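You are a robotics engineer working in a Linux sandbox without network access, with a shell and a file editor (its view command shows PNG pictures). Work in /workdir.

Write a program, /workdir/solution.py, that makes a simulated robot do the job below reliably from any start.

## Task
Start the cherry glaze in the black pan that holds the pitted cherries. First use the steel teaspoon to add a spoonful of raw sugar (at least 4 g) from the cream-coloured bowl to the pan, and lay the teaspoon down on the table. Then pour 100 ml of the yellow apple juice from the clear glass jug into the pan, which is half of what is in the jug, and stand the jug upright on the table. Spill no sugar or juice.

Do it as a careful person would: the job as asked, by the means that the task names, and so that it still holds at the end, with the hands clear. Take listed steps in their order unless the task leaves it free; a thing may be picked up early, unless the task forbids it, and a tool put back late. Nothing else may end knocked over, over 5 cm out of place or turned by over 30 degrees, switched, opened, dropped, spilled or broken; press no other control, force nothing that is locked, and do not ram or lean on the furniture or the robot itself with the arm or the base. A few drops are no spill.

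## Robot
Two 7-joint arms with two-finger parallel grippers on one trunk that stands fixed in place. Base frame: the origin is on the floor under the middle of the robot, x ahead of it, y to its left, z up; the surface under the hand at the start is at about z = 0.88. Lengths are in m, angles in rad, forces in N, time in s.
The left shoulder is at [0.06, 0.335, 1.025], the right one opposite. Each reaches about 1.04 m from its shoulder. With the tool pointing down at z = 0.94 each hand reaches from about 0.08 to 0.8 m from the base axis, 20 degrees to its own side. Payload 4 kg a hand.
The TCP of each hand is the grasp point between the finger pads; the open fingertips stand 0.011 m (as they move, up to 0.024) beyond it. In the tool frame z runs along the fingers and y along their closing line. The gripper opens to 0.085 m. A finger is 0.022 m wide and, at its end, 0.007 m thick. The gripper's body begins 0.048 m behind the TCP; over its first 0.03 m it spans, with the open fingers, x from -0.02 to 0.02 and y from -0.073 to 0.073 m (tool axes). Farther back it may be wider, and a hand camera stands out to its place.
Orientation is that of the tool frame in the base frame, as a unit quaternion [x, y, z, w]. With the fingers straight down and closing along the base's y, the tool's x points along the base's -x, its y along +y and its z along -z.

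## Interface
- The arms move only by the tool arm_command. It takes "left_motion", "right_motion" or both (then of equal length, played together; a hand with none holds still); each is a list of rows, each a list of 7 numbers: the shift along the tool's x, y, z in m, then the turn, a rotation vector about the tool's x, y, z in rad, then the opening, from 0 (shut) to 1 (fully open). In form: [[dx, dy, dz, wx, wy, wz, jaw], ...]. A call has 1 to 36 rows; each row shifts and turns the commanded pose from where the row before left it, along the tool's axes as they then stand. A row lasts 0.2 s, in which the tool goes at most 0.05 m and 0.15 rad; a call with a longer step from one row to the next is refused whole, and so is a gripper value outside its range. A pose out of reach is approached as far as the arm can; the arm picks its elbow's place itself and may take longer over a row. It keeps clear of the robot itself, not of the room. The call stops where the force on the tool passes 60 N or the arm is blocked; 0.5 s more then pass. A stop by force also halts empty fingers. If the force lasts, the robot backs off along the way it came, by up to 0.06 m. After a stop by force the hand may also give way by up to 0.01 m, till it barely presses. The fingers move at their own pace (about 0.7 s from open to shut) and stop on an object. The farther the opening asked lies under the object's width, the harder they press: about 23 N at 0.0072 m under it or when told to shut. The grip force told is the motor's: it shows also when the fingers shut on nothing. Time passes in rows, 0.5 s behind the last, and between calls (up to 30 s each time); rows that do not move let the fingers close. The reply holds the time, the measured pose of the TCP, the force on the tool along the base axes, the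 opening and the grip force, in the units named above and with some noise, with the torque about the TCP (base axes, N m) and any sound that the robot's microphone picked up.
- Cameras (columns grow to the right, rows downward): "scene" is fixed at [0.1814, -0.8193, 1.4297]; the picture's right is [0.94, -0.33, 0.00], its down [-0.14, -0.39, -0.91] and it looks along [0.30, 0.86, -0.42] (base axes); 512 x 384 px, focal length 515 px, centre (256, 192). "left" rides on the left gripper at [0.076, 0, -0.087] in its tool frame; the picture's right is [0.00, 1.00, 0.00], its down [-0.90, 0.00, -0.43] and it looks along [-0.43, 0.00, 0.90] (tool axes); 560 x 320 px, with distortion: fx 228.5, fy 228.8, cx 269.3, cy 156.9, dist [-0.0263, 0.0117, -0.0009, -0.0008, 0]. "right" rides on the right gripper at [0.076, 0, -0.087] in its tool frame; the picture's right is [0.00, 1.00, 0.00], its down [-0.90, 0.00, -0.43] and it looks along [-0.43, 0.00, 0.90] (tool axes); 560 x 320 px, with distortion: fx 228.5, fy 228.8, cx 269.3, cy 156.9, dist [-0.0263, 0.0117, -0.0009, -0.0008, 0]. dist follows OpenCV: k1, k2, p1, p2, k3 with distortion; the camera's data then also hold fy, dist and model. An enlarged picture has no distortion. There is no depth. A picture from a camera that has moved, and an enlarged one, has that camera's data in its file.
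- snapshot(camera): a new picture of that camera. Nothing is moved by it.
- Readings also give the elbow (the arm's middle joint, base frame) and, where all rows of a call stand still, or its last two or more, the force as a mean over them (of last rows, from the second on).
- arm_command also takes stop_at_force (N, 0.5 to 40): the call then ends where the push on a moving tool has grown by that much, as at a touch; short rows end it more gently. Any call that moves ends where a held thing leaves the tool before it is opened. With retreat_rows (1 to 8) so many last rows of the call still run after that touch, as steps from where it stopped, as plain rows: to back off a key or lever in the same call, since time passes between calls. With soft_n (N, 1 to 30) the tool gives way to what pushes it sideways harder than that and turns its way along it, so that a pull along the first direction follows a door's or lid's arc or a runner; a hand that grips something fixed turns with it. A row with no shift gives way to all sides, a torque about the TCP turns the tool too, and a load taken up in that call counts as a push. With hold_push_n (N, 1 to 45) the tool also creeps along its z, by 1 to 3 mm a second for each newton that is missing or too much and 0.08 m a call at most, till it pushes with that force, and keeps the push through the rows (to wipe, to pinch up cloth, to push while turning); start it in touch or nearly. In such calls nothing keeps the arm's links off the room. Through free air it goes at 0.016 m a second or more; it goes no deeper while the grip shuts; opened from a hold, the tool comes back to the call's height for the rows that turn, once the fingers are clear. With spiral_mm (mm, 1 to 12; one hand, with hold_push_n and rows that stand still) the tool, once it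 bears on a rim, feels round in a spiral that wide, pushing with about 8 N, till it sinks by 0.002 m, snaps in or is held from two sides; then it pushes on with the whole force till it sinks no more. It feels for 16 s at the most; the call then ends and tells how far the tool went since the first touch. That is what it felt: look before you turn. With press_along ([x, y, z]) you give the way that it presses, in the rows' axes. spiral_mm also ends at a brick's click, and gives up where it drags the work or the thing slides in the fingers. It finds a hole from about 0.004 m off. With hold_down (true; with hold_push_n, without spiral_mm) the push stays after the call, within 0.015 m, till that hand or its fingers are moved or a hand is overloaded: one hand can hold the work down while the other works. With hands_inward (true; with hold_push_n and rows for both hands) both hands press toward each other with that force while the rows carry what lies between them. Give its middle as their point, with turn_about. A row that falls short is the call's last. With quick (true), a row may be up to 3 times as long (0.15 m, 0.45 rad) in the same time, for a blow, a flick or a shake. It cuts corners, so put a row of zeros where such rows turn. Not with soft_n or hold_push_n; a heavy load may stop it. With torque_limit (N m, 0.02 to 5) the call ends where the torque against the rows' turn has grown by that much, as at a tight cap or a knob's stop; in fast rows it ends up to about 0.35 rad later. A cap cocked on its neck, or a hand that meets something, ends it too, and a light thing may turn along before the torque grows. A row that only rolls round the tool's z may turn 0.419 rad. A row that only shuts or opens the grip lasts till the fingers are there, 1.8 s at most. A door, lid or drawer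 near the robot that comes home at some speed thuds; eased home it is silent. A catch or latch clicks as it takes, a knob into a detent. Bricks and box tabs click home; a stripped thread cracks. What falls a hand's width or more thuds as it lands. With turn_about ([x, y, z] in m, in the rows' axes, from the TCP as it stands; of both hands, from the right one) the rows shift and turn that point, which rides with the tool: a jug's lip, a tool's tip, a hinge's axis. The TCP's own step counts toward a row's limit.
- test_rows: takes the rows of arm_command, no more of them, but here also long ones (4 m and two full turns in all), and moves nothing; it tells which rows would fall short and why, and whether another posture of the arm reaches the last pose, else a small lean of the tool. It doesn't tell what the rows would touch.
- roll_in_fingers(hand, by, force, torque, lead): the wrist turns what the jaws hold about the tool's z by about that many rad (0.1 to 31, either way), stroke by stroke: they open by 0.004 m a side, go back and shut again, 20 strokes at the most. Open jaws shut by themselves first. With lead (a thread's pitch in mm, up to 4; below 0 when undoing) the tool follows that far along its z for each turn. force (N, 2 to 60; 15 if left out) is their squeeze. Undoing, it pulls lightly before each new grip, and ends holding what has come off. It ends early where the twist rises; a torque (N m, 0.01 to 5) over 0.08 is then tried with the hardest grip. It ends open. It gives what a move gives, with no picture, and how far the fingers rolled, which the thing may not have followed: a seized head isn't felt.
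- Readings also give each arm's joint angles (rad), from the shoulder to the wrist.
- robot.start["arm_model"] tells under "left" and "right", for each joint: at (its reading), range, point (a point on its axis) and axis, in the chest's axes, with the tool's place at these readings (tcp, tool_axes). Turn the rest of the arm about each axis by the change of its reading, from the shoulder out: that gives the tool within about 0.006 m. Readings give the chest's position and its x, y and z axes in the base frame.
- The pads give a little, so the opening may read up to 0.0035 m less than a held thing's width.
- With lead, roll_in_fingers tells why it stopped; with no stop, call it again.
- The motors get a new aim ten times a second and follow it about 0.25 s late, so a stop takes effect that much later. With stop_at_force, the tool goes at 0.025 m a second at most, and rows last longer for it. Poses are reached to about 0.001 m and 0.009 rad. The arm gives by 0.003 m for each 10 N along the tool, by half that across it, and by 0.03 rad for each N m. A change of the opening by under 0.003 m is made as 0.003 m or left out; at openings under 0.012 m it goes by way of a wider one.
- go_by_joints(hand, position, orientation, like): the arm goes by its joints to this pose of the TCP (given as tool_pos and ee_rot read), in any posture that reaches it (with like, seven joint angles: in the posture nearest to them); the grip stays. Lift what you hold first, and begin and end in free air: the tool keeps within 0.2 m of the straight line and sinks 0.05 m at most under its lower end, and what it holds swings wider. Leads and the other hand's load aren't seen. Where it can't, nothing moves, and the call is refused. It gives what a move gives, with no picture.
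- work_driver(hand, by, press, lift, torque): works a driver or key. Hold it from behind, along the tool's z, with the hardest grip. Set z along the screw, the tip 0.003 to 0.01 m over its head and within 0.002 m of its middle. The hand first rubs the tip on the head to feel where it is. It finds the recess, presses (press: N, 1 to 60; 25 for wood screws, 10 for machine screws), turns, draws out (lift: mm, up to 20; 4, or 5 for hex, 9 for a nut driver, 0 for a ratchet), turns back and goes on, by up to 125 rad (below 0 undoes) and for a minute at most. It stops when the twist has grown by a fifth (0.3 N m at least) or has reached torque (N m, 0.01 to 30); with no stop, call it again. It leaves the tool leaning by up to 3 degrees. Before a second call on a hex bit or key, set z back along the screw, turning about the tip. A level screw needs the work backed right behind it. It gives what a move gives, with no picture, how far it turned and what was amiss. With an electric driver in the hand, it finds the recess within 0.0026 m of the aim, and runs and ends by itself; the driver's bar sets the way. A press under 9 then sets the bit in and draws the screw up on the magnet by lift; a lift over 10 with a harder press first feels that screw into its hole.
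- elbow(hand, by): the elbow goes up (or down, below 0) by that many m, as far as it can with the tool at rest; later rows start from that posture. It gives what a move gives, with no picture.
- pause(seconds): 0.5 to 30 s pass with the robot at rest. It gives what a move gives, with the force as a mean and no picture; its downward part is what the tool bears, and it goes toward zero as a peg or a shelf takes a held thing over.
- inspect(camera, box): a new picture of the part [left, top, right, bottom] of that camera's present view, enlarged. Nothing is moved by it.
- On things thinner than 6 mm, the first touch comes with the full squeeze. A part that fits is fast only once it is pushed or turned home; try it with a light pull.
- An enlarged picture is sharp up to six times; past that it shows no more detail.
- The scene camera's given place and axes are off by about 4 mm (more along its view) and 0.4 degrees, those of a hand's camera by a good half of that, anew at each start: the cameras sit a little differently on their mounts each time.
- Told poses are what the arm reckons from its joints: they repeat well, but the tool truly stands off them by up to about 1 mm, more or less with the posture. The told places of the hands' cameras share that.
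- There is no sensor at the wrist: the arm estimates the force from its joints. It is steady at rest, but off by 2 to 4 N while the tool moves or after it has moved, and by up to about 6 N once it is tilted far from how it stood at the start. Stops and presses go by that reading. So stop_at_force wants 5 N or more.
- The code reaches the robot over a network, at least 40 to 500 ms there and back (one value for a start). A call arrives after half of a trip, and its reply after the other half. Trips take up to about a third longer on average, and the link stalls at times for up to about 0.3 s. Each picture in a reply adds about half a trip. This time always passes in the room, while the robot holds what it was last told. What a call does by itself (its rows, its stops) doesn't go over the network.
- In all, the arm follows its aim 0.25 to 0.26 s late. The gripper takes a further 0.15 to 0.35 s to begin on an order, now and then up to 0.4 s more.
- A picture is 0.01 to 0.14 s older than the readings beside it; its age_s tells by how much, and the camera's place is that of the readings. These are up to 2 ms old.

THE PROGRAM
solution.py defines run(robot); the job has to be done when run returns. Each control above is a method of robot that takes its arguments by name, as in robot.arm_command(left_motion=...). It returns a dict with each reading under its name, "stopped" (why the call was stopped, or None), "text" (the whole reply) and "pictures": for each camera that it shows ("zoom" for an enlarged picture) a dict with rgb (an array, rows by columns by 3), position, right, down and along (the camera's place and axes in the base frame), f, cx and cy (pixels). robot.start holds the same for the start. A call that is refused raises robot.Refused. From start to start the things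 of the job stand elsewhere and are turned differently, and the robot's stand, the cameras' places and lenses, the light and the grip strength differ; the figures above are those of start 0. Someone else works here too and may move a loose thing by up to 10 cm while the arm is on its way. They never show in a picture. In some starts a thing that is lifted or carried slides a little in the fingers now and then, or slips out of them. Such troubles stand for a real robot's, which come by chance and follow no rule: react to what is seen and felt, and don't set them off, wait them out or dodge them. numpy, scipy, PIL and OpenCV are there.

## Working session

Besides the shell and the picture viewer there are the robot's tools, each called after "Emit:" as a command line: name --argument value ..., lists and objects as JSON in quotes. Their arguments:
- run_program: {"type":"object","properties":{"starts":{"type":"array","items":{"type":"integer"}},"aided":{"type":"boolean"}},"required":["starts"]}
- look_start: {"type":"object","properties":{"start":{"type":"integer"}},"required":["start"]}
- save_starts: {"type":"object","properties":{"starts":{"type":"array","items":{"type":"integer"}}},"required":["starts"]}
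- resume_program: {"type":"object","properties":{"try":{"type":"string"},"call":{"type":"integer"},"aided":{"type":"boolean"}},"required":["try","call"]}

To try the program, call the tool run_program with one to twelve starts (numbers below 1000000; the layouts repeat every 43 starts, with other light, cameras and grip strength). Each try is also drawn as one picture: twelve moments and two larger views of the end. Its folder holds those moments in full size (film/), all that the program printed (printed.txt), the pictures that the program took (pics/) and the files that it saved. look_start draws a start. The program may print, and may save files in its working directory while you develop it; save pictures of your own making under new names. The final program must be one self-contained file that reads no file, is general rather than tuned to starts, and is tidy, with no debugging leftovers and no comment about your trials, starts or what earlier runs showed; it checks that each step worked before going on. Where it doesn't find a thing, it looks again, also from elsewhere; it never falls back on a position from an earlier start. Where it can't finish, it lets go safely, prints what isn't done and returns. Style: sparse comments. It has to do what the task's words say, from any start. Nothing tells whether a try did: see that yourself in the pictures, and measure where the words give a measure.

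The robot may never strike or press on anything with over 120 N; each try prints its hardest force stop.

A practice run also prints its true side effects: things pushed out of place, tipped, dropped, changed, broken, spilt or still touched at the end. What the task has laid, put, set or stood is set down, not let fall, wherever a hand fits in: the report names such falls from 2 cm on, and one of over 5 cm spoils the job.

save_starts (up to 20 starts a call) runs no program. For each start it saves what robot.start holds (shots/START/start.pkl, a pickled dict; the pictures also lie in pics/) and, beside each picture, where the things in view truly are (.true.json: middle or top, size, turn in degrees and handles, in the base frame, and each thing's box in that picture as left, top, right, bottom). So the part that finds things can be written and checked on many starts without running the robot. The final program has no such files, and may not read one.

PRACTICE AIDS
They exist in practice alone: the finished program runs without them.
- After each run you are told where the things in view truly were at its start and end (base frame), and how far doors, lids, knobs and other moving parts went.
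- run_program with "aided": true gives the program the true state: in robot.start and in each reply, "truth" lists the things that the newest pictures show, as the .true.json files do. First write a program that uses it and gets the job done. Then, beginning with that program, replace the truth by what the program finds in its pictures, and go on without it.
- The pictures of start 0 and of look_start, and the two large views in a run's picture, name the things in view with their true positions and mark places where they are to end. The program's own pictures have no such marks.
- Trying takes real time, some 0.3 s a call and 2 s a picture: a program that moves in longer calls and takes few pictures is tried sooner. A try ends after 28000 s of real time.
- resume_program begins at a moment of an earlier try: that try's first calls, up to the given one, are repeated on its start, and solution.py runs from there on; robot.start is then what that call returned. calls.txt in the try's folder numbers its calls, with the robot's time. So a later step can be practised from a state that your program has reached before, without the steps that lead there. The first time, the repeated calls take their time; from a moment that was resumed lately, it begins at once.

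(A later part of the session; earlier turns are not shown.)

Emit:
run_program --starts '[0,22,41,19,9,3,28,36,11,5,27,24]' --aided true

```text
start 0: the program ran to its end; ended at 129 s after 96 calls; force stops 0; side effects: none; picture: runs/020_start0/film.png
truly, at the start (base frame, m): teaspoon middle [0.352, 0.289, 0.887], turned -20.0 degrees; cream sugar bowl middle [0.56, 0.15, 0.905], turned -90.0 degrees; black pan middle [0.48, -0.145, 0.933], turned -90.0 degrees; wooden table top [0.6, 0.0, 0.88], turned -90.0 degrees; glass juice jug middle [0.58, -0.313, 0.948], turned -90.0 degrees; pitted cherry middle [0.455, 0.014, 0.895], turned 32.0 degrees; pitted cherry middle [0.481, 0.021, 0.895], turned -51.0 degrees; pitted cherry middle [0.437, -0.007, 0.895], turned -30.0 degrees; pitted cherry middle [0.469, -0.002, 0.895], turned -103.0 degrees; pitted cherry middle [0.513, 0.013, 0.895], turned -143.0 degrees; pitted cherry middle [0.494, -0.004, 0.895], turned 180.0 degrees; pitted cherry middle [0.427, -0.029, 0.895], turned -2.0 degrees; pitted cherry middle [0.455, -0.028, 0.895], turned -78.0 degrees; pitted cherry middle [0.533, -0.002, 0.895], turned 102.0 degrees; pitted cherry middle [0.486, -0.031, 0.896], turned -159.0 degrees; pitted cherry middle [0.518, -0.026, 0.895], turned 127.0 degrees
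truly, at the end (base frame, m): teaspoon middle [0.352, 0.286, 0.887], turned -21.0 degrees; cream sugar bowl middle [0.559, 0.147, 0.905], turned -90.0 degrees; black pan middle [0.48, -0.145, 0.933], turned -90.0 degrees; wooden table top [0.6, 0.0, 0.88], turned -90.0 degrees; glass juice jug middle [0.579, -0.312, 0.948], turned -90.0 degrees; pitted cherry middle [0.533, -0.002, 0.895], turned 102.0 degrees; pitted cherry middle [0.543, -0.028, 0.895], turned 50.0 degrees; pitted cherry middle [0.513, 0.013, 0.895], turned -143.0 degrees; pitted cherry middle [0.518, -0.026, 0.895], turned 127.0 degrees; pitted cherry middle [0.527, -0.047, 0.895], turned 81.0 degrees; pitted cherry middle [0.55, -0.054, 0.895], turned 153.0 degrees; pitted cherry middle [0.494, -0.004, 0.895], turned 180.0 degrees; pitted cherry middle [0.486, -0.031, 0.896], turned -159.0 degrees; pitted cherry middle [0.481, 0.021, 0.895], turned -51.0 degrees; pitted cherry middle [0.469, -0.002, 0.895], turned -103.0 degrees; pitted cherry middle [0.455, 0.014, 0.895], turned 32.0 degrees
0 ('B', (0.02, -0.035), 120, 0.008) 128.9 -3/70 3/47 19/66 32/44 42/71 62/71 72/19 73/48 89/71 102/49 111/68

start 22: the program ran to its end; ended at 140 s after 99 calls; force stops 0; side effects: none; picture: runs/020_start22/film.png
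truly, at the start (base frame, m): teaspoon middle [0.395, 0.34, 0.887], turned 140.0 degrees; cream sugar bowl middle [0.56, 0.2, 0.905], turned -90.0 degrees; black pan middle [0.48, -0.095, 0.933], turned -90.0 degrees; wooden table top [0.6, 0.05, 0.88], turned -90.0 degrees; glass juice jug middle [0.58, -0.263, 0.948], turned -90.0 degrees; pitted cherry middle [0.427, 0.022, 0.895], turned -2.0 degrees; pitted cherry middle [0.455, 0.022, 0.895], turned -78.0 degrees; pitted cherry middle [0.437, 0.043, 0.895], turned -30.0 degrees; pitted cherry middle [0.486, 0.019, 0.896], turned -159.0 degrees; pitted cherry middle [0.469, 0.048, 0.895], turned -103.0 degrees; pitted cherry middle [0.455, 0.064, 0.895], turned 32.0 degrees; pitted cherry middle [0.494, 0.046, 0.895], turned 180.0 degrees; pitted cherry middle [0.527, 0.003, 0.895], turned 81.0 degrees; pitted cherry middle [0.518, 0.024, 0.895], turned 127.0 degrees; pitted cherry middle [0.481, 0.071, 0.895], turned -51.0 degrees; pitted cherry middle [0.55, -0.003, 0.895], turned 153.0 degrees
truly, at the end (base frame, m): teaspoon middle [0.398, 0.338, 0.887], turned 140.0 degrees; cream sugar bowl middle [0.559, 0.198, 0.905], turned -91.0 degrees; black pan middle [0.48, -0.095, 0.933], turned -90.0 degrees; wooden table top [0.6, 0.05, 0.88], turned -90.0 degrees; glass juice jug middle [0.58, -0.26, 0.948], turned -90.0 degrees; pitted cherry middle [0.533, 0.048, 0.895], turned 102.0 degrees; pitted cherry middle [0.543, 0.022, 0.895], turned 50.0 degrees; pitted cherry middle [0.513, 0.063, 0.895], turned -143.0 degrees; pitted cherry middle [0.518, 0.024, 0.895], turned 127.0 degrees; pitted cherry middle [0.527, 0.003, 0.895], turned 81.0 degrees; pitted cherry middle [0.55, -0.003, 0.895], turned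 153.0 degrees; pitted cherry middle [0.494, 0.046, 0.895], turned 180.0 degrees; pitted cherry middle [0.486, 0.019, 0.896], turned -159.0 degrees; pitted cherry middle [0.481, 0.071, 0.895], turned -51.0 degrees; pitted cherry middle [0.469, 0.048, 0.895], turned -103.0 degrees; pitted cherry middle [0.455, 0.064, 0.895], turned 32.0 degrees
l_dump t 63.1 seen spoon off [-3.2 -1.2 -1.4] tilt 75 70 open 0.0077
l_empty t 66.7 seen spoon off [-3.4 -0.1 -1.9] tilt 6 0 open 0.0077
l_back t 75.2 seen spoon off [-3.5 -0.1 -1.6] tilt 5 0 open 0.0077
t62 t 123.0 jug off [ 3.   1.1 -3.6] tilt 62 62.3 yaw -20.0 0.0115
22 ('B', (-0.05, -0.035), 160, 0.008) 140.3 -2/70 3/47 19/66 32/44 42/71 62/71 72/19 73/48 89/71 102/49 111/68

start 41: the program ran to its end; ended at 131 s after 103 calls; force stops 0; side effects: none; picture: runs/020_start41/film.png
truly, at the start (base frame, m): teaspoon middle [0.405, 0.408, 0.887], turned 148.0 degrees; cream sugar bowl middle [0.56, 0.25, 0.905], turned -90.0 degrees; black pan middle [0.48, -0.045, 0.933], turned -90.0 degrees; wooden table top [0.6, 0.1, 0.88], turned -90.0 degrees; glass juice jug middle [0.58, -0.213, 0.948], turned -90.0 degrees; pitted cherry middle [0.427, 0.071, 0.895], turned -2.0 degrees; pitted cherry middle [0.455, 0.072, 0.895], turned -78.0 degrees; pitted cherry middle [0.437, 0.093, 0.895], turned -30.0 degrees; pitted cherry middle [0.486, 0.069, 0.896], turned -159.0 degrees; pitted cherry middle [0.469, 0.098, 0.895], turned -103.0 degrees; pitted cherry middle [0.527, 0.053, 0.895], turned 81.0 degrees; pitted cherry middle [0.455, 0.114, 0.895], turned 32.0 degrees; pitted cherry middle [0.518, 0.074, 0.895], turned 127.0 degrees; pitted cherry middle [0.494, 0.096, 0.895], turned 180.0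 degrees; pitted cherry middle [0.55, 0.046, 0.895], turned 153.0 degrees; pitted cherry middle [0.543, 0.072, 0.895], turned 50.0 degrees
truly, at the end (base frame, m): teaspoon middle [0.445, 0.339, 0.887], turned 151.0 degrees; cream sugar bowl middle [0.559, 0.248, 0.905], turned -91.0 degrees; black pan middle [0.48, -0.045, 0.933], turned -90.0 degrees; wooden table top [0.6, 0.1, 0.88], turned -90.0 degrees; glass juice jug middle [0.58, -0.213, 0.948], turned -90.0 degrees; pitted cherry middle [0.533, 0.098, 0.895], turned 102.0 degrees; pitted cherry middle [0.543, 0.072, 0.895], turned 50.0 degrees; pitted cherry middle [0.513, 0.113, 0.895], turned -143.0 degrees; pitted cherry middle [0.518, 0.074, 0.895], turned 127.0 degrees; pitted cherry middle [0.527, 0.053, 0.895], turned 81.0 degrees; pitted cherry middle [0.55, 0.046, 0.895], turned 153.0 degrees; pitted cherry middle [0.494, 0.096, 0.895], turned 180.0 degrees; pitted cherry middle [0.486, 0.069, 0.896], turned -159.0 degrees; pitted cherry middle [0.481, 0.121, 0.895], turned -51.0 degrees; pitted cherry middle [0.469, 0.098, 0.895], turned -103.0 degrees; pitted cherry middle [0.455, 0.114, 0.895], turned 32.0 degrees
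SPOON MOVED at lo [ 0.04  -0.068  0.   ]
lev0 t 100.2 jug off [-3.4  0.2 -4.3] tilt 5 0.3 yaw -90.0 0.0115
t40 t 107.2 jug off [-2.3 -0.3 -4.7] tilt 45 39.6 yaw -49.0 0.0115
t62 t 112.2 jug off [-2.4  0.4 -5. ] tilt 68 62.2 yaw -35.0 0.0115
lev1 t 120.1 jug off [-3.7  0.4 -4.6] tilt 6 0.4 yaw -90.0 0.0115
right go [ 0.58   -0.2586  0.9938] err [-0.0005 -0.0009  0.003 ] [0.9103 0.2374 0.0526] F [0.9, -1.5, 3.3] open 0.0115 t 122.4 [0.11, 0.588, 0.408, 1.346, -0.667, 1.422, 1.983] ["right joints allow a turn about the tool's z of: [5.411, -1.222]"]
41 ('B', (-0.05, 0.0), 145, 0.008) 130.7 -3/70 3/47 19/66 32/44 42/71 62/71 72/19 73/48 89/71 102/49 111/68

start 19: the program ran to its end; ended at 140 s after 96 calls; force stops 0; side effects: none; picture: runs/020_start19/film.png
truly, at the start (base frame, m): teaspoon middle [0.474, 0.285, 0.887], turned 158.0 degrees; cream sugar bowl middle [0.61, 0.15, 0.905], turned -90.0 degrees; black pan middle [0.53, -0.145, 0.933], turned -90.0 degrees; wooden table top [0.65, 0.0, 0.88], turned -90.0 degrees; glass juice jug middle [0.63, -0.313, 0.948], turned -90.0 degrees; pitted cherry middle [0.477, -0.029, 0.895], turned -2.0 degrees; pitted cherry middle [0.505, 0.014, 0.895], turned 32.0 degrees; pitted cherry middle [0.487, -0.007, 0.895], turned -30.0 degrees; pitted cherry middle [0.505, -0.028, 0.895], turned -78.0 degrees; pitted cherry middle [0.531, 0.021, 0.895], turned -51.0 degrees; pitted cherry middle [0.519, -0.002, 0.895], turned -103.0 degrees; pitted cherry middle [0.536, -0.031, 0.896], turned -159.0 degrees; pitted cherry middle [0.544, -0.004, 0.895], turned 180.0 degrees; pitted cherry middle [0.563, 0.013, 0.895], turned -143.0 degrees; pitted cherry middle [0.577, -0.047, 0.895], turned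 81.0 degrees; pitted cherry middle [0.568, -0.026, 0.895], turned 127.0 degrees
truly, at the end (base frame, m): teaspoon middle [0.475, 0.286, 0.887], turned 157.0 degrees; cream sugar bowl middle [0.609, 0.148, 0.905], turned -91.0 degrees; black pan middle [0.53, -0.145, 0.933], turned -90.0 degrees; wooden table top [0.65, 0.0, 0.88], turned -90.0 degrees; glass juice jug middle [0.63, -0.313, 0.948], turned -90.0 degrees; pitted cherry middle [0.583, -0.002, 0.895], turned 102.0 degrees; pitted cherry middle [0.593, -0.028, 0.895], turned 50.0 degrees; pitted cherry middle [0.563, 0.013, 0.895], turned -143.0 degrees; pitted cherry middle [0.568, -0.026, 0.895], turned 127.0 degrees; pitted cherry middle [0.577, -0.047, 0.895], turned 81.0 degrees; pitted cherry middle [0.6, -0.054, 0.895], turned 153.0 degrees; pitted cherry middle [0.544, -0.004, 0.895], turned 180.0 degrees; pitted cherry middle [0.536, -0.031, 0.896], turned -159.0 degrees; pitted cherry middle [0.531, 0.021, 0.895], turned -51.0 degrees; pitted cherry middle [0.519, -0.002, 0.895], turned -103.0 degrees; pitted cherry middle [0.505, 0.014, 0.895], turned 32.0 degrees
19 ('B', (0.02, -0.035), 120, 0.03) 139.0 -3/70 3/47 19/66 32/44 42/71 62/71 72/19 73/48 89/71 102/49 111/68

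start 9: the program ran to its end; ended at 162 s after 97 calls; force stops 0; side effects: none; picture: runs/020_start9/film.png
truly, at the start (base frame, m): teaspoon middle [0.455, 0.29, 0.887], turned -31.0 degrees; cream sugar bowl middle [0.61, 0.25, 0.905], turned -90.0 degrees; black pan middle [0.53, -0.045, 0.933], turned -90.0 degrees; wooden table top [0.65, 0.1, 0.88], turned -90.0 degrees; glass juice jug middle [0.63, -0.213, 0.948], turned -90.0 degrees; pitted cherry middle [0.477, 0.071, 0.895], turned -2.0 degrees; pitted cherry middle [0.505, 0.072, 0.895], turned -78.0 degrees; pitted cherry middle [0.487, 0.093, 0.895], turned -30.0 degrees; pitted cherry middle [0.505, 0.114, 0.895], turned 32.0 degrees; pitted cherry middle [0.536, 0.069, 0.896], turned -159.0 degrees; pitted cherry middle [0.519, 0.098, 0.895], turned -103.0 degrees; pitted cherry middle [0.531, 0.121, 0.895], turned -51.0 degrees; pitted cherry middle [0.577, 0.053, 0.895], turned 81.0 degrees; pitted cherry middle [0.544, 0.096, 0.895], turned 180.0 degrees; pitted cherry middle [0.568, 0.074, 0.895], turned 127.0 degrees; pitted cherry middle [0.563, 0.113, 0.895], turned -143.0 degrees
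truly, at the end (base frame, m): teaspoon middle [0.441, 0.277, 0.887], turned -33.0 degrees; cream sugar bowl middle [0.609, 0.247, 0.905], turned -90.0 degrees; black pan middle [0.53, -0.045, 0.933], turned -90.0 degrees; wooden table top [0.65, 0.1, 0.88], turned -90.0 degrees; glass juice jug middle [0.63, -0.212, 0.948], turned -90.0 degrees; pitted cherry middle [0.583, 0.098, 0.895], turned 102.0 degrees; pitted cherry middle [0.593, 0.072, 0.895], turned 50.0 degrees; pitted cherry middle [0.563, 0.113, 0.895], turned -143.0 degrees; pitted cherry middle [0.568, 0.074, 0.895], turned 127.0 degrees; pitted cherry middle [0.577, 0.053, 0.895], turned 81.0 degrees; pitted cherry middle [0.6, 0.046, 0.895], turned 153.0 degrees; pitted cherry middle [0.544, 0.096, 0.895], turned 180.0 degrees; pitted cherry middle [0.536, 0.069, 0.896], turned -159.0 degrees; pitted cherry middle [0.531, 0.121, 0.895], turned -51.0 degrees; pitted cherry middle [0.519, 0.098, 0.895], turned -103.0 degrees; pitted cherry middle [0.505, 0.114, 0.895], turned 32.0 degrees
stopped stopped in row 4 (left hand): the held thing left the tool; the commanded pose is now the measured one
left go [0.432  0.3042 1.0068] err [-0.0009  0.0004 -0.0369] [-0.0576 -0.2118  0.3941] F [-0.3, 1.0, 1.0] open 0.0 t 27.9 [0.244, 0.133, 0.288, 2.004, -0.173, 0.867, 0.675] ["left joints allow a turn about the tool's z of: [2.443, -3.84]", 'stopped in row 4 (left hand): the held thing left the tool; the commanded pose is now the measured one']
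l_held t 27.9 seen spoon off [ -3.9  -3.7 -63.2] tilt 18 0 open 0.0
l_bowl_hi t 32.4 seen spoon off [  -1.7 -164.2 -121.5] tilt 18 0 open 0.0
l_bowl_mid t 34.3 seen spoon off [  37.4 -167.4  -74.3] tilt 18 1 open 0.0
l_bowl_lo t 38.4 seen spoon off [ 119.1 -165.3    0.1] tilt 18 55 open 0.0
l_full t 48.4 seen spoon off [  39.7 -166.3  -75.9] tilt 18 0 open 0.0
l_pan t 54.2 seen spoon off [-170.3 -138.7  -81.2] tilt 18 0 open 0.0
l_dump t 66.0 seen spoon off [ -93.5 -279.6   56.3] tilt 18 69 open 0.0
l_empty t 71.0 seen spoon off [-188.3 -153.7 -110.5] tilt 18 0 open 0.0
l_back t 76.0 seen spoon off [  -4.5   -2.9 -100.6] tilt 18 0 open 0.0
9 ('B', (-0.05, -0.035), 160, 0.03) 160.3 -3/70 3/47 19/66 32/44 42/71 62/71 72/19 73/48 89/71 102/49 111/68

start 3: the program ran to its end; ended at 150 s after 103 calls; force stops 0; side effects: none; picture: runs/020_start3/film.png
truly, at the start (base frame, m): teaspoon middle [0.486, 0.335, 0.887], turned -156.0 degrees; cream sugar bowl middle [0.66, 0.15, 0.905], turned -90.0 degrees; black pan middle [0.58, -0.145, 0.933], turned -90.0 degrees; wooden table top [0.7, 0.0, 0.88], turned -90.0 degrees; glass juice jug middle [0.68, -0.313, 0.948], turned -90.0 degrees; pitted cherry middle [0.527, -0.028, 0.895], turned -2.0 degrees; pitted cherry middle [0.555, -0.028, 0.895], turned -78.0 degrees; pitted cherry middle [0.537, -0.007, 0.895], turned -30.0 degrees; pitted cherry middle [0.586, -0.031, 0.896], turned -159.0 degrees; pitted cherry middle [0.569, -0.002, 0.895], turned -103.0 degrees; pitted cherry middle [0.555, 0.014, 0.895], turned 32.0 degrees; pitted cherry middle [0.627, -0.047, 0.895], turned 81.0 degrees; pitted cherry middle [0.594, -0.004, 0.895], turned 180.0 degrees; pitted cherry middle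 [0.618, -0.026, 0.895], turned 127.0 degrees; pitted cherry middle [0.65, -0.053, 0.895], turned 153.0 degrees; pitted cherry middle [0.581, 0.021, 0.895], turned -51.0 degrees
truly, at the end (base frame, m): teaspoon middle [0.496, 0.395, 0.887], turned -166.0 degrees; cream sugar bowl middle [0.659, 0.148, 0.905], turned -91.0 degrees; black pan middle [0.58, -0.145, 0.933], turned -90.0 degrees; wooden table top [0.7, 0.0, 0.88], turned -90.0 degrees; glass juice jug middle [0.68, -0.311, 0.948], turned -90.0 degrees; pitted cherry middle [0.633, -0.002, 0.895], turned 102.0 degrees; pitted cherry middle [0.613, 0.013, 0.895], turned -143.0 degrees; pitted cherry middle [0.643, -0.028, 0.895], turned 50.0 degrees; pitted cherry middle [0.618, -0.026, 0.895], turned 127.0 degrees; pitted cherry middle [0.594, -0.004, 0.895], turned 180.0 degrees; pitted cherry middle [0.581, 0.021, 0.895], turned -51.0 degrees; pitted cherry middle [0.627, -0.047, 0.895], turned 81.0 degrees; pitted cherry middle [0.569, -0.002, 0.895], turned -103.0 degrees; pitted cherry middle [0.586, -0.031, 0.896], turned -159.0 degrees; pitted cherry middle [0.65, -0.053, 0.895], turned 153.0 degrees; pitted cherry middle [0.555, 0.014, 0.895], turned 32.0 degrees
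SPOON MOVED at lo [0.009 0.06  0.   ]
right go [ 0.68   -0.4094  1.0985] err [-0.0175  0.006   0.0036] [-1.6647 -0.895   2.54  ] F [1.1, 0.3, 1.4] open 0.0684 t 99.4 [-0.374, 0.991, -0.642, 0.211, 0.133, 2.04, 1.663] ['right hand out of reach, approached as far as the arm can: row 8 (row 8: joint 6 at its end (1 is at the shoulder); short by 0.019 m and 0.052 rad)', "right joints allow a turn about the tool's z of: [4.712, -1.396]"]
3 ('B', (-0.05, 0.0), 145, 0.008) 149.3 -2/70 3/47 19/66 32/44 42/71 62/71 72/19 73/48 89/71 102/49 111/68

start 28: the program ran to its end; ended at 173 s after 96 calls; force stops 0; side effects: none; picture: runs/020_start28/film.png
truly, at the start (base frame, m): teaspoon middle [0.512, 0.358, 0.887], turned 64.0 degrees; cream sugar bowl middle [0.66, 0.2, 0.905], turned -90.0 degrees; black pan middle [0.58, -0.095, 0.933], turned -90.0 degrees; wooden table top [0.7, 0.05, 0.88], turned -90.0 degrees; glass juice jug middle [0.68, -0.263, 0.948], turned -90.0 degrees; pitted cherry middle [0.555, 0.064, 0.895], turned 32.0 degrees; pitted cherry middle [0.537, 0.043, 0.895], turned -30.0 degrees; pitted cherry middle [0.581, 0.071, 0.895], turned -51.0 degrees; pitted cherry middle [0.527, 0.022, 0.895], turned -2.0 degrees; pitted cherry middle [0.569, 0.048, 0.895], turned -103.0 degrees; pitted cherry middle [0.555, 0.022, 0.895], turned -78.0 degrees; pitted cherry middle [0.594, 0.046, 0.895], turned 180.0 degrees; pitted cherry middle [0.613, 0.063, 0.895], turned -143.0 degrees; pitted cherry middle [0.586, 0.019, 0.896], turned -159.0 degrees; pitted cherry middle [0.633, 0.048, 0.895], turned 102.0 degrees; pitted cherry middle [0.618, 0.024, 0.895], turned 127.0 degrees
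truly, at the end (base frame, m): teaspoon middle [0.511, 0.353, 0.887], turned 64.0 degrees; cream sugar bowl middle [0.659, 0.198, 0.905], turned -91.0 degrees; black pan middle [0.58, -0.095, 0.933], turned -90.0 degrees; wooden table top [0.7, 0.05, 0.88], turned -90.0 degrees; glass juice jug middle [0.677, -0.266, 0.948], turned -94.0 degrees; pitted cherry middle [0.633, 0.048, 0.895], turned 102.0 degrees; pitted cherry middle [0.643, 0.022, 0.895], turned 50.0 degrees; pitted cherry middle [0.613, 0.063, 0.895], turned -143.0 degrees; pitted cherry middle [0.618, 0.024, 0.895], turned 127.0 degrees; pitted cherry middle [0.627, 0.003, 0.895], turned 81.0 degrees; pitted cherry middle [0.65, -0.003, 0.895], turned 153.0 degrees; pitted cherry middle [0.594, 0.046, 0.895], turned 180.0 degrees; pitted cherry middle [0.586, 0.019, 0.896], turned -159.0 degrees; pitted cherry middle [0.581, 0.071, 0.895], turned -51.0 degrees; pitted cherry middle [0.569, 0.048, 0.895], turned -103.0 degrees; pitted cherry middle [0.555, 0.064, 0.895], turned 32.0 degrees
l_dump t 73.2 seen spoon off [-3.5 -0.2 -1.4] tilt 74 70 open 0.0076
l_empty t 78.9 seen spoon off [-4.4 -0.8 -1.3] tilt 4 0 open 0.0076
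l_back t 87.0 seen spoon off [-3.5 -0.5 -0.5] tilt 4 0 open 0.0076
lev1 t 153.7 jug off [-1.2  0.3 -3.7] tilt 3 0.4 yaw -90.0 0.0116
28 ('B', (0.02, -0.035), 120, 0.008) 171.8 -2/70 3/47 19/66 32/44 42/71 62/71 72/19 73/48 89/71 102/49 111/68

start 36: the program ran to its end; ended at 130 s after 96 calls; force stops 0; side effects: none; picture: runs/020_start36/film.png
truly, at the start (base frame, m): teaspoon middle [0.408, 0.325, 0.887], turned 17.0 degrees; cream sugar bowl middle [0.56, 0.15, 0.905], turned -90.0 degrees; black pan middle [0.48, -0.145, 0.933], turned -90.0 degrees; wooden table top [0.6, 0.0, 0.88], turned -90.0 degrees; glass juice jug middle [0.58, -0.313, 0.948], turned -90.0 degrees; pitted cherry middle [0.427, -0.029, 0.895], turned -2.0 degrees; pitted cherry middle [0.455, -0.028, 0.895], turned -78.0 degrees; pitted cherry middle [0.486, -0.031, 0.896], turned -159.0 degrees; pitted cherry middle [0.527, -0.047, 0.895], turned 81.0 degrees; pitted cherry middle [0.437, -0.007, 0.895], turned -30.0 degrees; pitted cherry middle [0.455, 0.014, 0.895], turned 32.0 degrees; pitted cherry middle [0.481, 0.021, 0.895], turned -51.0 degrees; pitted cherry middle [0.55, -0.054, 0.895], turned 153.0 degrees; pitted cherry middle [0.518, -0.026, 0.895], turned 127.0 degrees; pitted cherry middle [0.469, -0.002, 0.895], turned -103.0 degrees; pitted cherry middle [0.494, -0.004, 0.895], turned 180.0 degrees
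truly, at the end (base frame, m): teaspoon middle [0.401, 0.324, 0.887], turned 17.0 degrees; cream sugar bowl middle [0.559, 0.146, 0.905], turned -91.0 degrees; black pan middle [0.48, -0.145, 0.933], turned -90.0 degrees; wooden table top [0.6, 0.0, 0.88], turned -90.0 degrees; glass juice jug middle [0.58, -0.312, 0.948], turned -90.0 degrees; pitted cherry middle [0.533, -0.002, 0.895], turned 102.0 degrees; pitted cherry middle [0.543, -0.028, 0.895], turned 50.0 degrees; pitted cherry middle [0.513, 0.013, 0.895], turned -143.0 degrees; pitted cherry middle [0.518, -0.026, 0.895], turned 127.0 degrees; pitted cherry middle [0.527, -0.047, 0.895], turned 81.0 degrees; pitted cherry middle [0.55, -0.054, 0.895], turned 153.0 degrees; pitted cherry middle [0.494, -0.004, 0.895], turned 180.0 degrees; pitted cherry middle [0.486, -0.031, 0.896], turned -159.0 degrees; pitted cherry middle [0.481, 0.021, 0.895], turned -51.0 degrees; pitted cherry middle [0.469, -0.002, 0.895], turned -103.0 degrees; pitted cherry middle [0.455, 0.014, 0.895], turned 32.0 degrees
l_dump t 52.8 seen spoon off [-3.4  0.1 -1.7] tilt 78 72 open 0.0077
l_empty t 57.1 seen spoon off [-4.9  0.2 -1.6] tilt 6 0 open 0.0077
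l_back t 62.8 seen spoon off [-7.2  0.  -2.4] tilt 8 0 open 0.0077
36 ('N', (-0.05, -0.035), 160, 0.008) 129.9 -3/70 3/47 19/66 32/44 42/71 62/71 72/19 73/48 89/71 102/49 111/68

start 11: the program ran to its end; ended at 112 s after 96 calls; force stops 0; side effects: none; picture: runs/020_start11/film.png
truly, at the start (base frame, m): teaspoon middle [0.391, 0.383, 0.887], turned -73.0 degrees; cream sugar bowl middle [0.549, 0.186, 0.905], turned -174.0 degrees; black pan middle [0.53, -0.095, 0.933], turned -90.0 degrees; wooden table top [0.65, 0.05, 0.88], turned -90.0 degrees; glass juice jug middle [0.63, -0.263, 0.948], turned -90.0 degrees; pitted cherry middle [0.477, 0.021, 0.895], turned -2.0 degrees; pitted cherry middle [0.487, 0.043, 0.895], turned -30.0 degrees; pitted cherry middle [0.505, 0.064, 0.895], turned 32.0 degrees; pitted cherry middle [0.505, 0.022, 0.895], turned -78.0 degrees; pitted cherry middle [0.536, 0.019, 0.896], turned -159.0 degrees; pitted cherry middle [0.519, 0.048, 0.895], turned -103.0 degrees; pitted cherry middle [0.531, 0.071, 0.895], turned -51.0 degrees; pitted cherry middle [0.577, 0.003, 0.895], turned 81.0 degrees; pitted cherry middle [0.6, -0.004, 0.895], turned 153.0 degrees; pitted cherry middle [0.568, 0.024, 0.895], turned 127.0 degrees; pitted cherry middle [0.544, 0.046, 0.895], turned 180.0 degrees
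truly, at the end (base frame, m): teaspoon middle [0.39, 0.383, 0.887], turned -74.0 degrees; cream sugar bowl middle [0.548, 0.183, 0.905], turned -174.0 degrees; black pan middle [0.53, -0.095, 0.933], turned -90.0 degrees; wooden table top [0.65, 0.05, 0.88], turned -90.0 degrees; glass juice jug middle [0.629, -0.262, 0.948], turned -90.0 degrees; pitted cherry middle [0.583, 0.048, 0.895], turned 102.0 degrees; pitted cherry middle [0.593, 0.022, 0.895], turned 50.0 degrees; pitted cherry middle [0.563, 0.063, 0.895], turned -143.0 degrees; pitted cherry middle [0.568, 0.024, 0.895], turned 127.0 degrees; pitted cherry middle [0.577, 0.003, 0.895], turned 81.0 degrees; pitted cherry middle [0.6, -0.004, 0.895], turned 153.0 degrees; pitted cherry middle [0.544, 0.046, 0.895], turned 180.0 degrees; pitted cherry middle [0.536, 0.019, 0.896], turned -159.0 degrees; pitted cherry middle [0.531, 0.071, 0.895], turned -51.0 degrees; pitted cherry middle [0.519, 0.048, 0.895], turned -103.0 degrees; pitted cherry middle [0.505, 0.064, 0.895], turned 32.0 degrees
11 ('N', (-0.05, -0.035), 160, 0.03) 112.3 -3/70 3/47 19/66 32/44 42/71 62/71 72/19 73/48 89/71 102/49 111/68

start 5: the program ran to its end; ended at 132 s after 97 calls; force stops 0; side effects: none; picture: runs/020_start5/film.png
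truly, at the start (base frame, m): teaspoon middle [0.382, 0.305, 0.887], turned 101.0 degrees; cream sugar bowl middle [0.61, 0.25, 0.905], turned -90.0 degrees; black pan middle [0.53, -0.045, 0.933], turned -90.0 degrees; glass juice jug middle [0.63, -0.213, 0.948], turned -90.0 degrees; pitted cherry middle [0.505, 0.114, 0.895], turned 32.0 degrees; pitted cherry middle [0.487, 0.093, 0.895], turned -30.0 degrees; pitted cherry middle [0.531, 0.121, 0.895], turned -51.0 degrees; pitted cherry middle [0.477, 0.071, 0.895], turned -2.0 degrees; pitted cherry middle [0.519, 0.098, 0.895], turned -103.0 degrees; pitted cherry middle [0.505, 0.072, 0.895], turned -78.0 degrees; pitted cherry middle [0.544, 0.096, 0.895], turned 180.0 degrees; pitted cherry middle [0.563, 0.113, 0.895], turned -143.0 degrees; pitted cherry middle [0.536, 0.069, 0.896], turned -159.0 degrees; pitted cherry middle [0.583, 0.098, 0.895], turned 102.0 degrees; pitted cherry middle [0.568, 0.074, 0.895], turned 127.0 degrees; pitted cherry middle [0.577, 0.053, 0.895], turned 81.0 degrees
truly, at the end (base frame, m): teaspoon middle [0.408, 0.239, 0.887], turned 63.0 degrees; cream sugar bowl middle [0.61, 0.248, 0.905], turned -90.0 degrees; black pan middle [0.53, -0.045, 0.933], turned -90.0 degrees; wooden table top [0.65, 0.1, 0.88], turned -90.0 degrees; glass juice jug middle [0.629, -0.21, 0.948], turned -90.0 degrees; pitted cherry middle [0.583, 0.098, 0.895], turned 102.0 degrees; pitted cherry middle [0.593, 0.072, 0.895], turned 50.0 degrees; pitted cherry middle [0.563, 0.113, 0.895], turned -143.0 degrees; pitted cherry middle [0.568, 0.074, 0.895], turned 127.0 degrees; pitted cherry middle [0.577, 0.053, 0.895], turned 81.0 degrees; pitted cherry middle [0.6, 0.046, 0.895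], turned 153.0 degrees; pitted cherry middle [0.544, 0.096, 0.895], turned 180.0 degrees; pitted cherry middle [0.536, 0.069, 0.896], turned -159.0 degrees; pitted cherry middle [0.531, 0.121, 0.895], turned -51.0 degrees; pitted cherry middle [0.519, 0.098, 0.895], turned -103.0 degrees; pitted cherry middle [0.505, 0.114, 0.895], turned 32.0 degrees
stopped stopped in row 7 (left hand): the held thing left the tool; the commanded pose is now the measured one
l_bowl_hi t 32.2 seen spoon off [  58.6 -191.9 -119.6] tilt 13 0 open 0.0
l_bowl_mid t 33.3 seen spoon off [  96.3 -191.9  -76.8] tilt 13 0 open 0.0
l_bowl_lo t 37.9 seen spoon off [ 154.1 -191.    47.4] tilt 13 55 open 0.0
l_full t 46.9 seen spoon off [  99.2 -192.7  -74.4] tilt 13 0 open 0.0
l_pan t 52.0 seen spoon off [-111.4 -167.   -79.7] tilt 13 0 open 0.0
l_dump t 56.7 seen spoon off [ 111.3 -224.5    1.3] tilt 13 72 open 0.0
l_empty t 60.6 seen spoon off [-128.7 -180.  -111.4] tilt 13 0 open 0.0
l_back t 67.8 seen spoon off [ -70.3  -12.7 -100.5] tilt 13 1 open 0.0
t40 t 109.3 jug off [-0.2 -0.3 -4.1] tilt 42 39.8 yaw -52.0 0.0116
t62 t 114.1 jug off [-1.1 -0.2 -4.6] tilt 65 62.3 yaw -39.0 0.0116
lev1 t 121.7 jug off [ 3.  -0.3 -4. ] tilt 1 0.3 yaw -90.0 0.0116
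5 ('N', (0.005, 0.06), 140, 0.008) 131.3 -3/70 3/47 19/66 32/44 42/71 62/71 72/19 73/48 89/71 102/49 111/68

start 27: the program ran to its end; ended at 140 s after 104 calls; force stops 0; side effects: none; picture: runs/020_start27/film.png
truly, at the start (base frame, m): teaspoon middle [0.437, 0.29, 0.887], turned 105.0 degrees; cream sugar bowl middle [0.604, 0.149, 0.905], turned 5.0 degrees; black pan middle [0.58, -0.145, 0.933], turned -90.0 degrees; wooden table top [0.7, 0.0, 0.88], turned -90.0 degrees; glass juice jug middle [0.68, -0.313, 0.948], turned -90.0 degrees; pitted cherry middle [0.527, -0.029, 0.895], turned -2.0 degrees; pitted cherry middle [0.555, -0.028, 0.895], turned -78.0 degrees; pitted cherry middle [0.537, -0.007, 0.895], turned -30.0 degrees; pitted cherry middle [0.586, -0.031, 0.896], turned -159.0 degrees; pitted cherry middle [0.555, 0.014, 0.895], turned 32.0 degrees; pitted cherry middle [0.569, -0.002, 0.895], turned -103.0 degrees; pitted cherry middle [0.581, 0.021, 0.895], turned -51.0 degrees; pitted cherry middle [0.627, -0.047, 0.895], turned 81.0 degrees; pitted cherry middle [0.594, -0.004, 0.895], turned 180.0 degrees; pitted cherry middle [0.618, -0.026, 0.895], turned 127.0 degrees; pitted cherry middle [0.65, -0.054, 0.895], turned 153.0 degrees
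truly, at the end (base frame, m): teaspoon middle [0.465, 0.224, 0.887], turned 125.0 degrees; cream sugar bowl middle [0.603, 0.146, 0.905], turned 5.0 degrees; black pan middle [0.58, -0.145, 0.933], turned -90.0 degrees; wooden table top [0.7, 0.0, 0.88], turned -90.0 degrees; glass juice jug middle [0.673, -0.317, 0.948], turned -97.0 degrees; pitted cherry middle [0.633, -0.002, 0.895], turned 102.0 degrees; pitted cherry middle [0.613, 0.013, 0.895], turned -143.0 degrees; pitted cherry middle [0.643, -0.028, 0.895], turned 50.0 degrees; pitted cherry middle [0.618, -0.026, 0.895], turned 127.0 degrees; pitted cherry middle [0.594, -0.004, 0.895], turned 180.0 degrees; pitted cherry middle [0.581, 0.021, 0.895], turned -51.0 degrees; pitted cherry middle [0.627, -0.047, 0.895], turned 81.0 degrees; pitted cherry middle [0.569, -0.002, 0.895], turned -103.0 degrees; pitted cherry middle [0.586, -0.031, 0.896], turned -159.0 degrees; pitted cherry middle [0.65, -0.054, 0.895], turned 153.0 degrees; pitted cherry middle [0.555, 0.014, 0.895], turned 32.0 degrees
SPOON MOVED at lo [ 0.035 -0.063  0.   ]
right go [ 0.68   -0.4094  1.0985] err [-0.0159  0.0071  0.003 ] [-1.4103 -0.5703  2.1978] F [1.6, 0.5, 1.3] open 0.0679 t 102.3 [-0.358, 1.004, -0.565, 0.175, 0.065, 2.061, 1.667] ['right hand out of reach, approached as far as the arm can: row 8 (row 8: joint 6 at its end (1 is at the shoulder); short by 0.018 m and 0.052 rad)', "right joints allow a turn about the tool's z of: [4.712, -1.396]"]
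lev1 t 128.1 jug off [-1.9  0.8 -5.4] tilt 5 0.3 yaw -90.0 0.0115
right go [ 0.68   -0.3586  0.9938] err [-0.0002 -0.0007  0.0035] [0.9103 0.0791 0.0175] F [2.3, -1.9, 4.5] open 0.0115 t 130.4 [-0.424, 0.946, -0.546, 0.705, -0.016, 1.606, 1.644] ["right joints allow a turn about the tool's z of: [5.061, -1.571]"]
27 ('N', (0.02, -0.035), 120, 0.008) 139.2 -3/70 3/47 19/66 32/44 42/71 62/71 72/19 73/48 89/71 102/49 111/68

start 24: the program ran to its end; ended at 106 s after 95 calls; force stops 0; side effects: none; picture: runs/020_start24/film.png
truly, at the start (base frame, m): teaspoon middle [0.466, 0.27, 0.887], turned -142.0 degrees; cream sugar bowl middle [0.66, 0.2, 0.905], turned -90.0 degrees; black pan middle [0.58, -0.095, 0.933], turned -90.0 degrees; wooden table top [0.7, 0.05, 0.88], turned -90.0 degrees; glass juice jug middle [0.68, -0.263, 0.948], turned -90.0 degrees; pitted cherry middle [0.527, 0.021, 0.895], turned -2.0 degrees; pitted cherry middle [0.555, 0.064, 0.895], turned 32.0 degrees; pitted cherry middle [0.537, 0.043, 0.895], turned -30.0 degrees; pitted cherry middle [0.555, 0.022, 0.895], turned -78.0 degrees; pitted cherry middle [0.569, 0.048, 0.895], turned -103.0 degrees; pitted cherry middle [0.586, 0.019, 0.896], turned -159.0 degrees; pitted cherry middle [0.594, 0.046, 0.895], turned 180.0 degrees; pitted cherry middle [0.627, 0.003, 0.895], turned 81.0 degrees; pitted cherry middle [0.618, 0.024, 0.895], turned 127.0 degrees; pitted cherry middle [0.633, 0.048, 0.895], turned 102.0 degrees; pitted cherry middle [0.65, -0.004, 0.895], turned 153.0 degrees
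truly, at the end (base frame, m): teaspoon middle [0.466, 0.27, 0.887], turned -143.0 degrees; cream sugar bowl middle [0.659, 0.199, 0.905], turned -91.0 degrees; black pan middle [0.58, -0.095, 0.933], turned -90.0 degrees; wooden table top [0.7, 0.05, 0.88], turned -90.0 degrees; glass juice jug middle [0.68, -0.261, 0.948], turned -90.0 degrees; pitted cherry middle [0.633, 0.048, 0.895], turned 102.0 degrees; pitted cherry middle [0.643, 0.022, 0.895], turned 50.0 degrees; pitted cherry middle [0.613, 0.063, 0.895], turned -143.0 degrees; pitted cherry middle [0.618, 0.024, 0.895], turned 127.0 degrees; pitted cherry middle [0.627, 0.003, 0.895], turned 81.0 degrees; pitted cherry middle [0.65, -0.004, 0.895], turned 153.0 degrees; pitted cherry middle [0.594, 0.046, 0.895], turned 180.0 degrees; pitted cherry middle [0.586, 0.019, 0.896], turned -159.0 degrees; pitted cherry middle [0.581, 0.071, 0.895], turned -51.0 degrees; pitted cherry middle [0.569, 0.048, 0.895], turned -103.0 degrees; pitted cherry middle [0.555, 0.064, 0.895], turned 32.0 degrees
24 ('N', (0.02, -0.035), 120, 0.03) 105.6 -3/70 3/47 19/66 32/44 42/71 62/71 72/19 73/48 89/71 102/49 111/68
```

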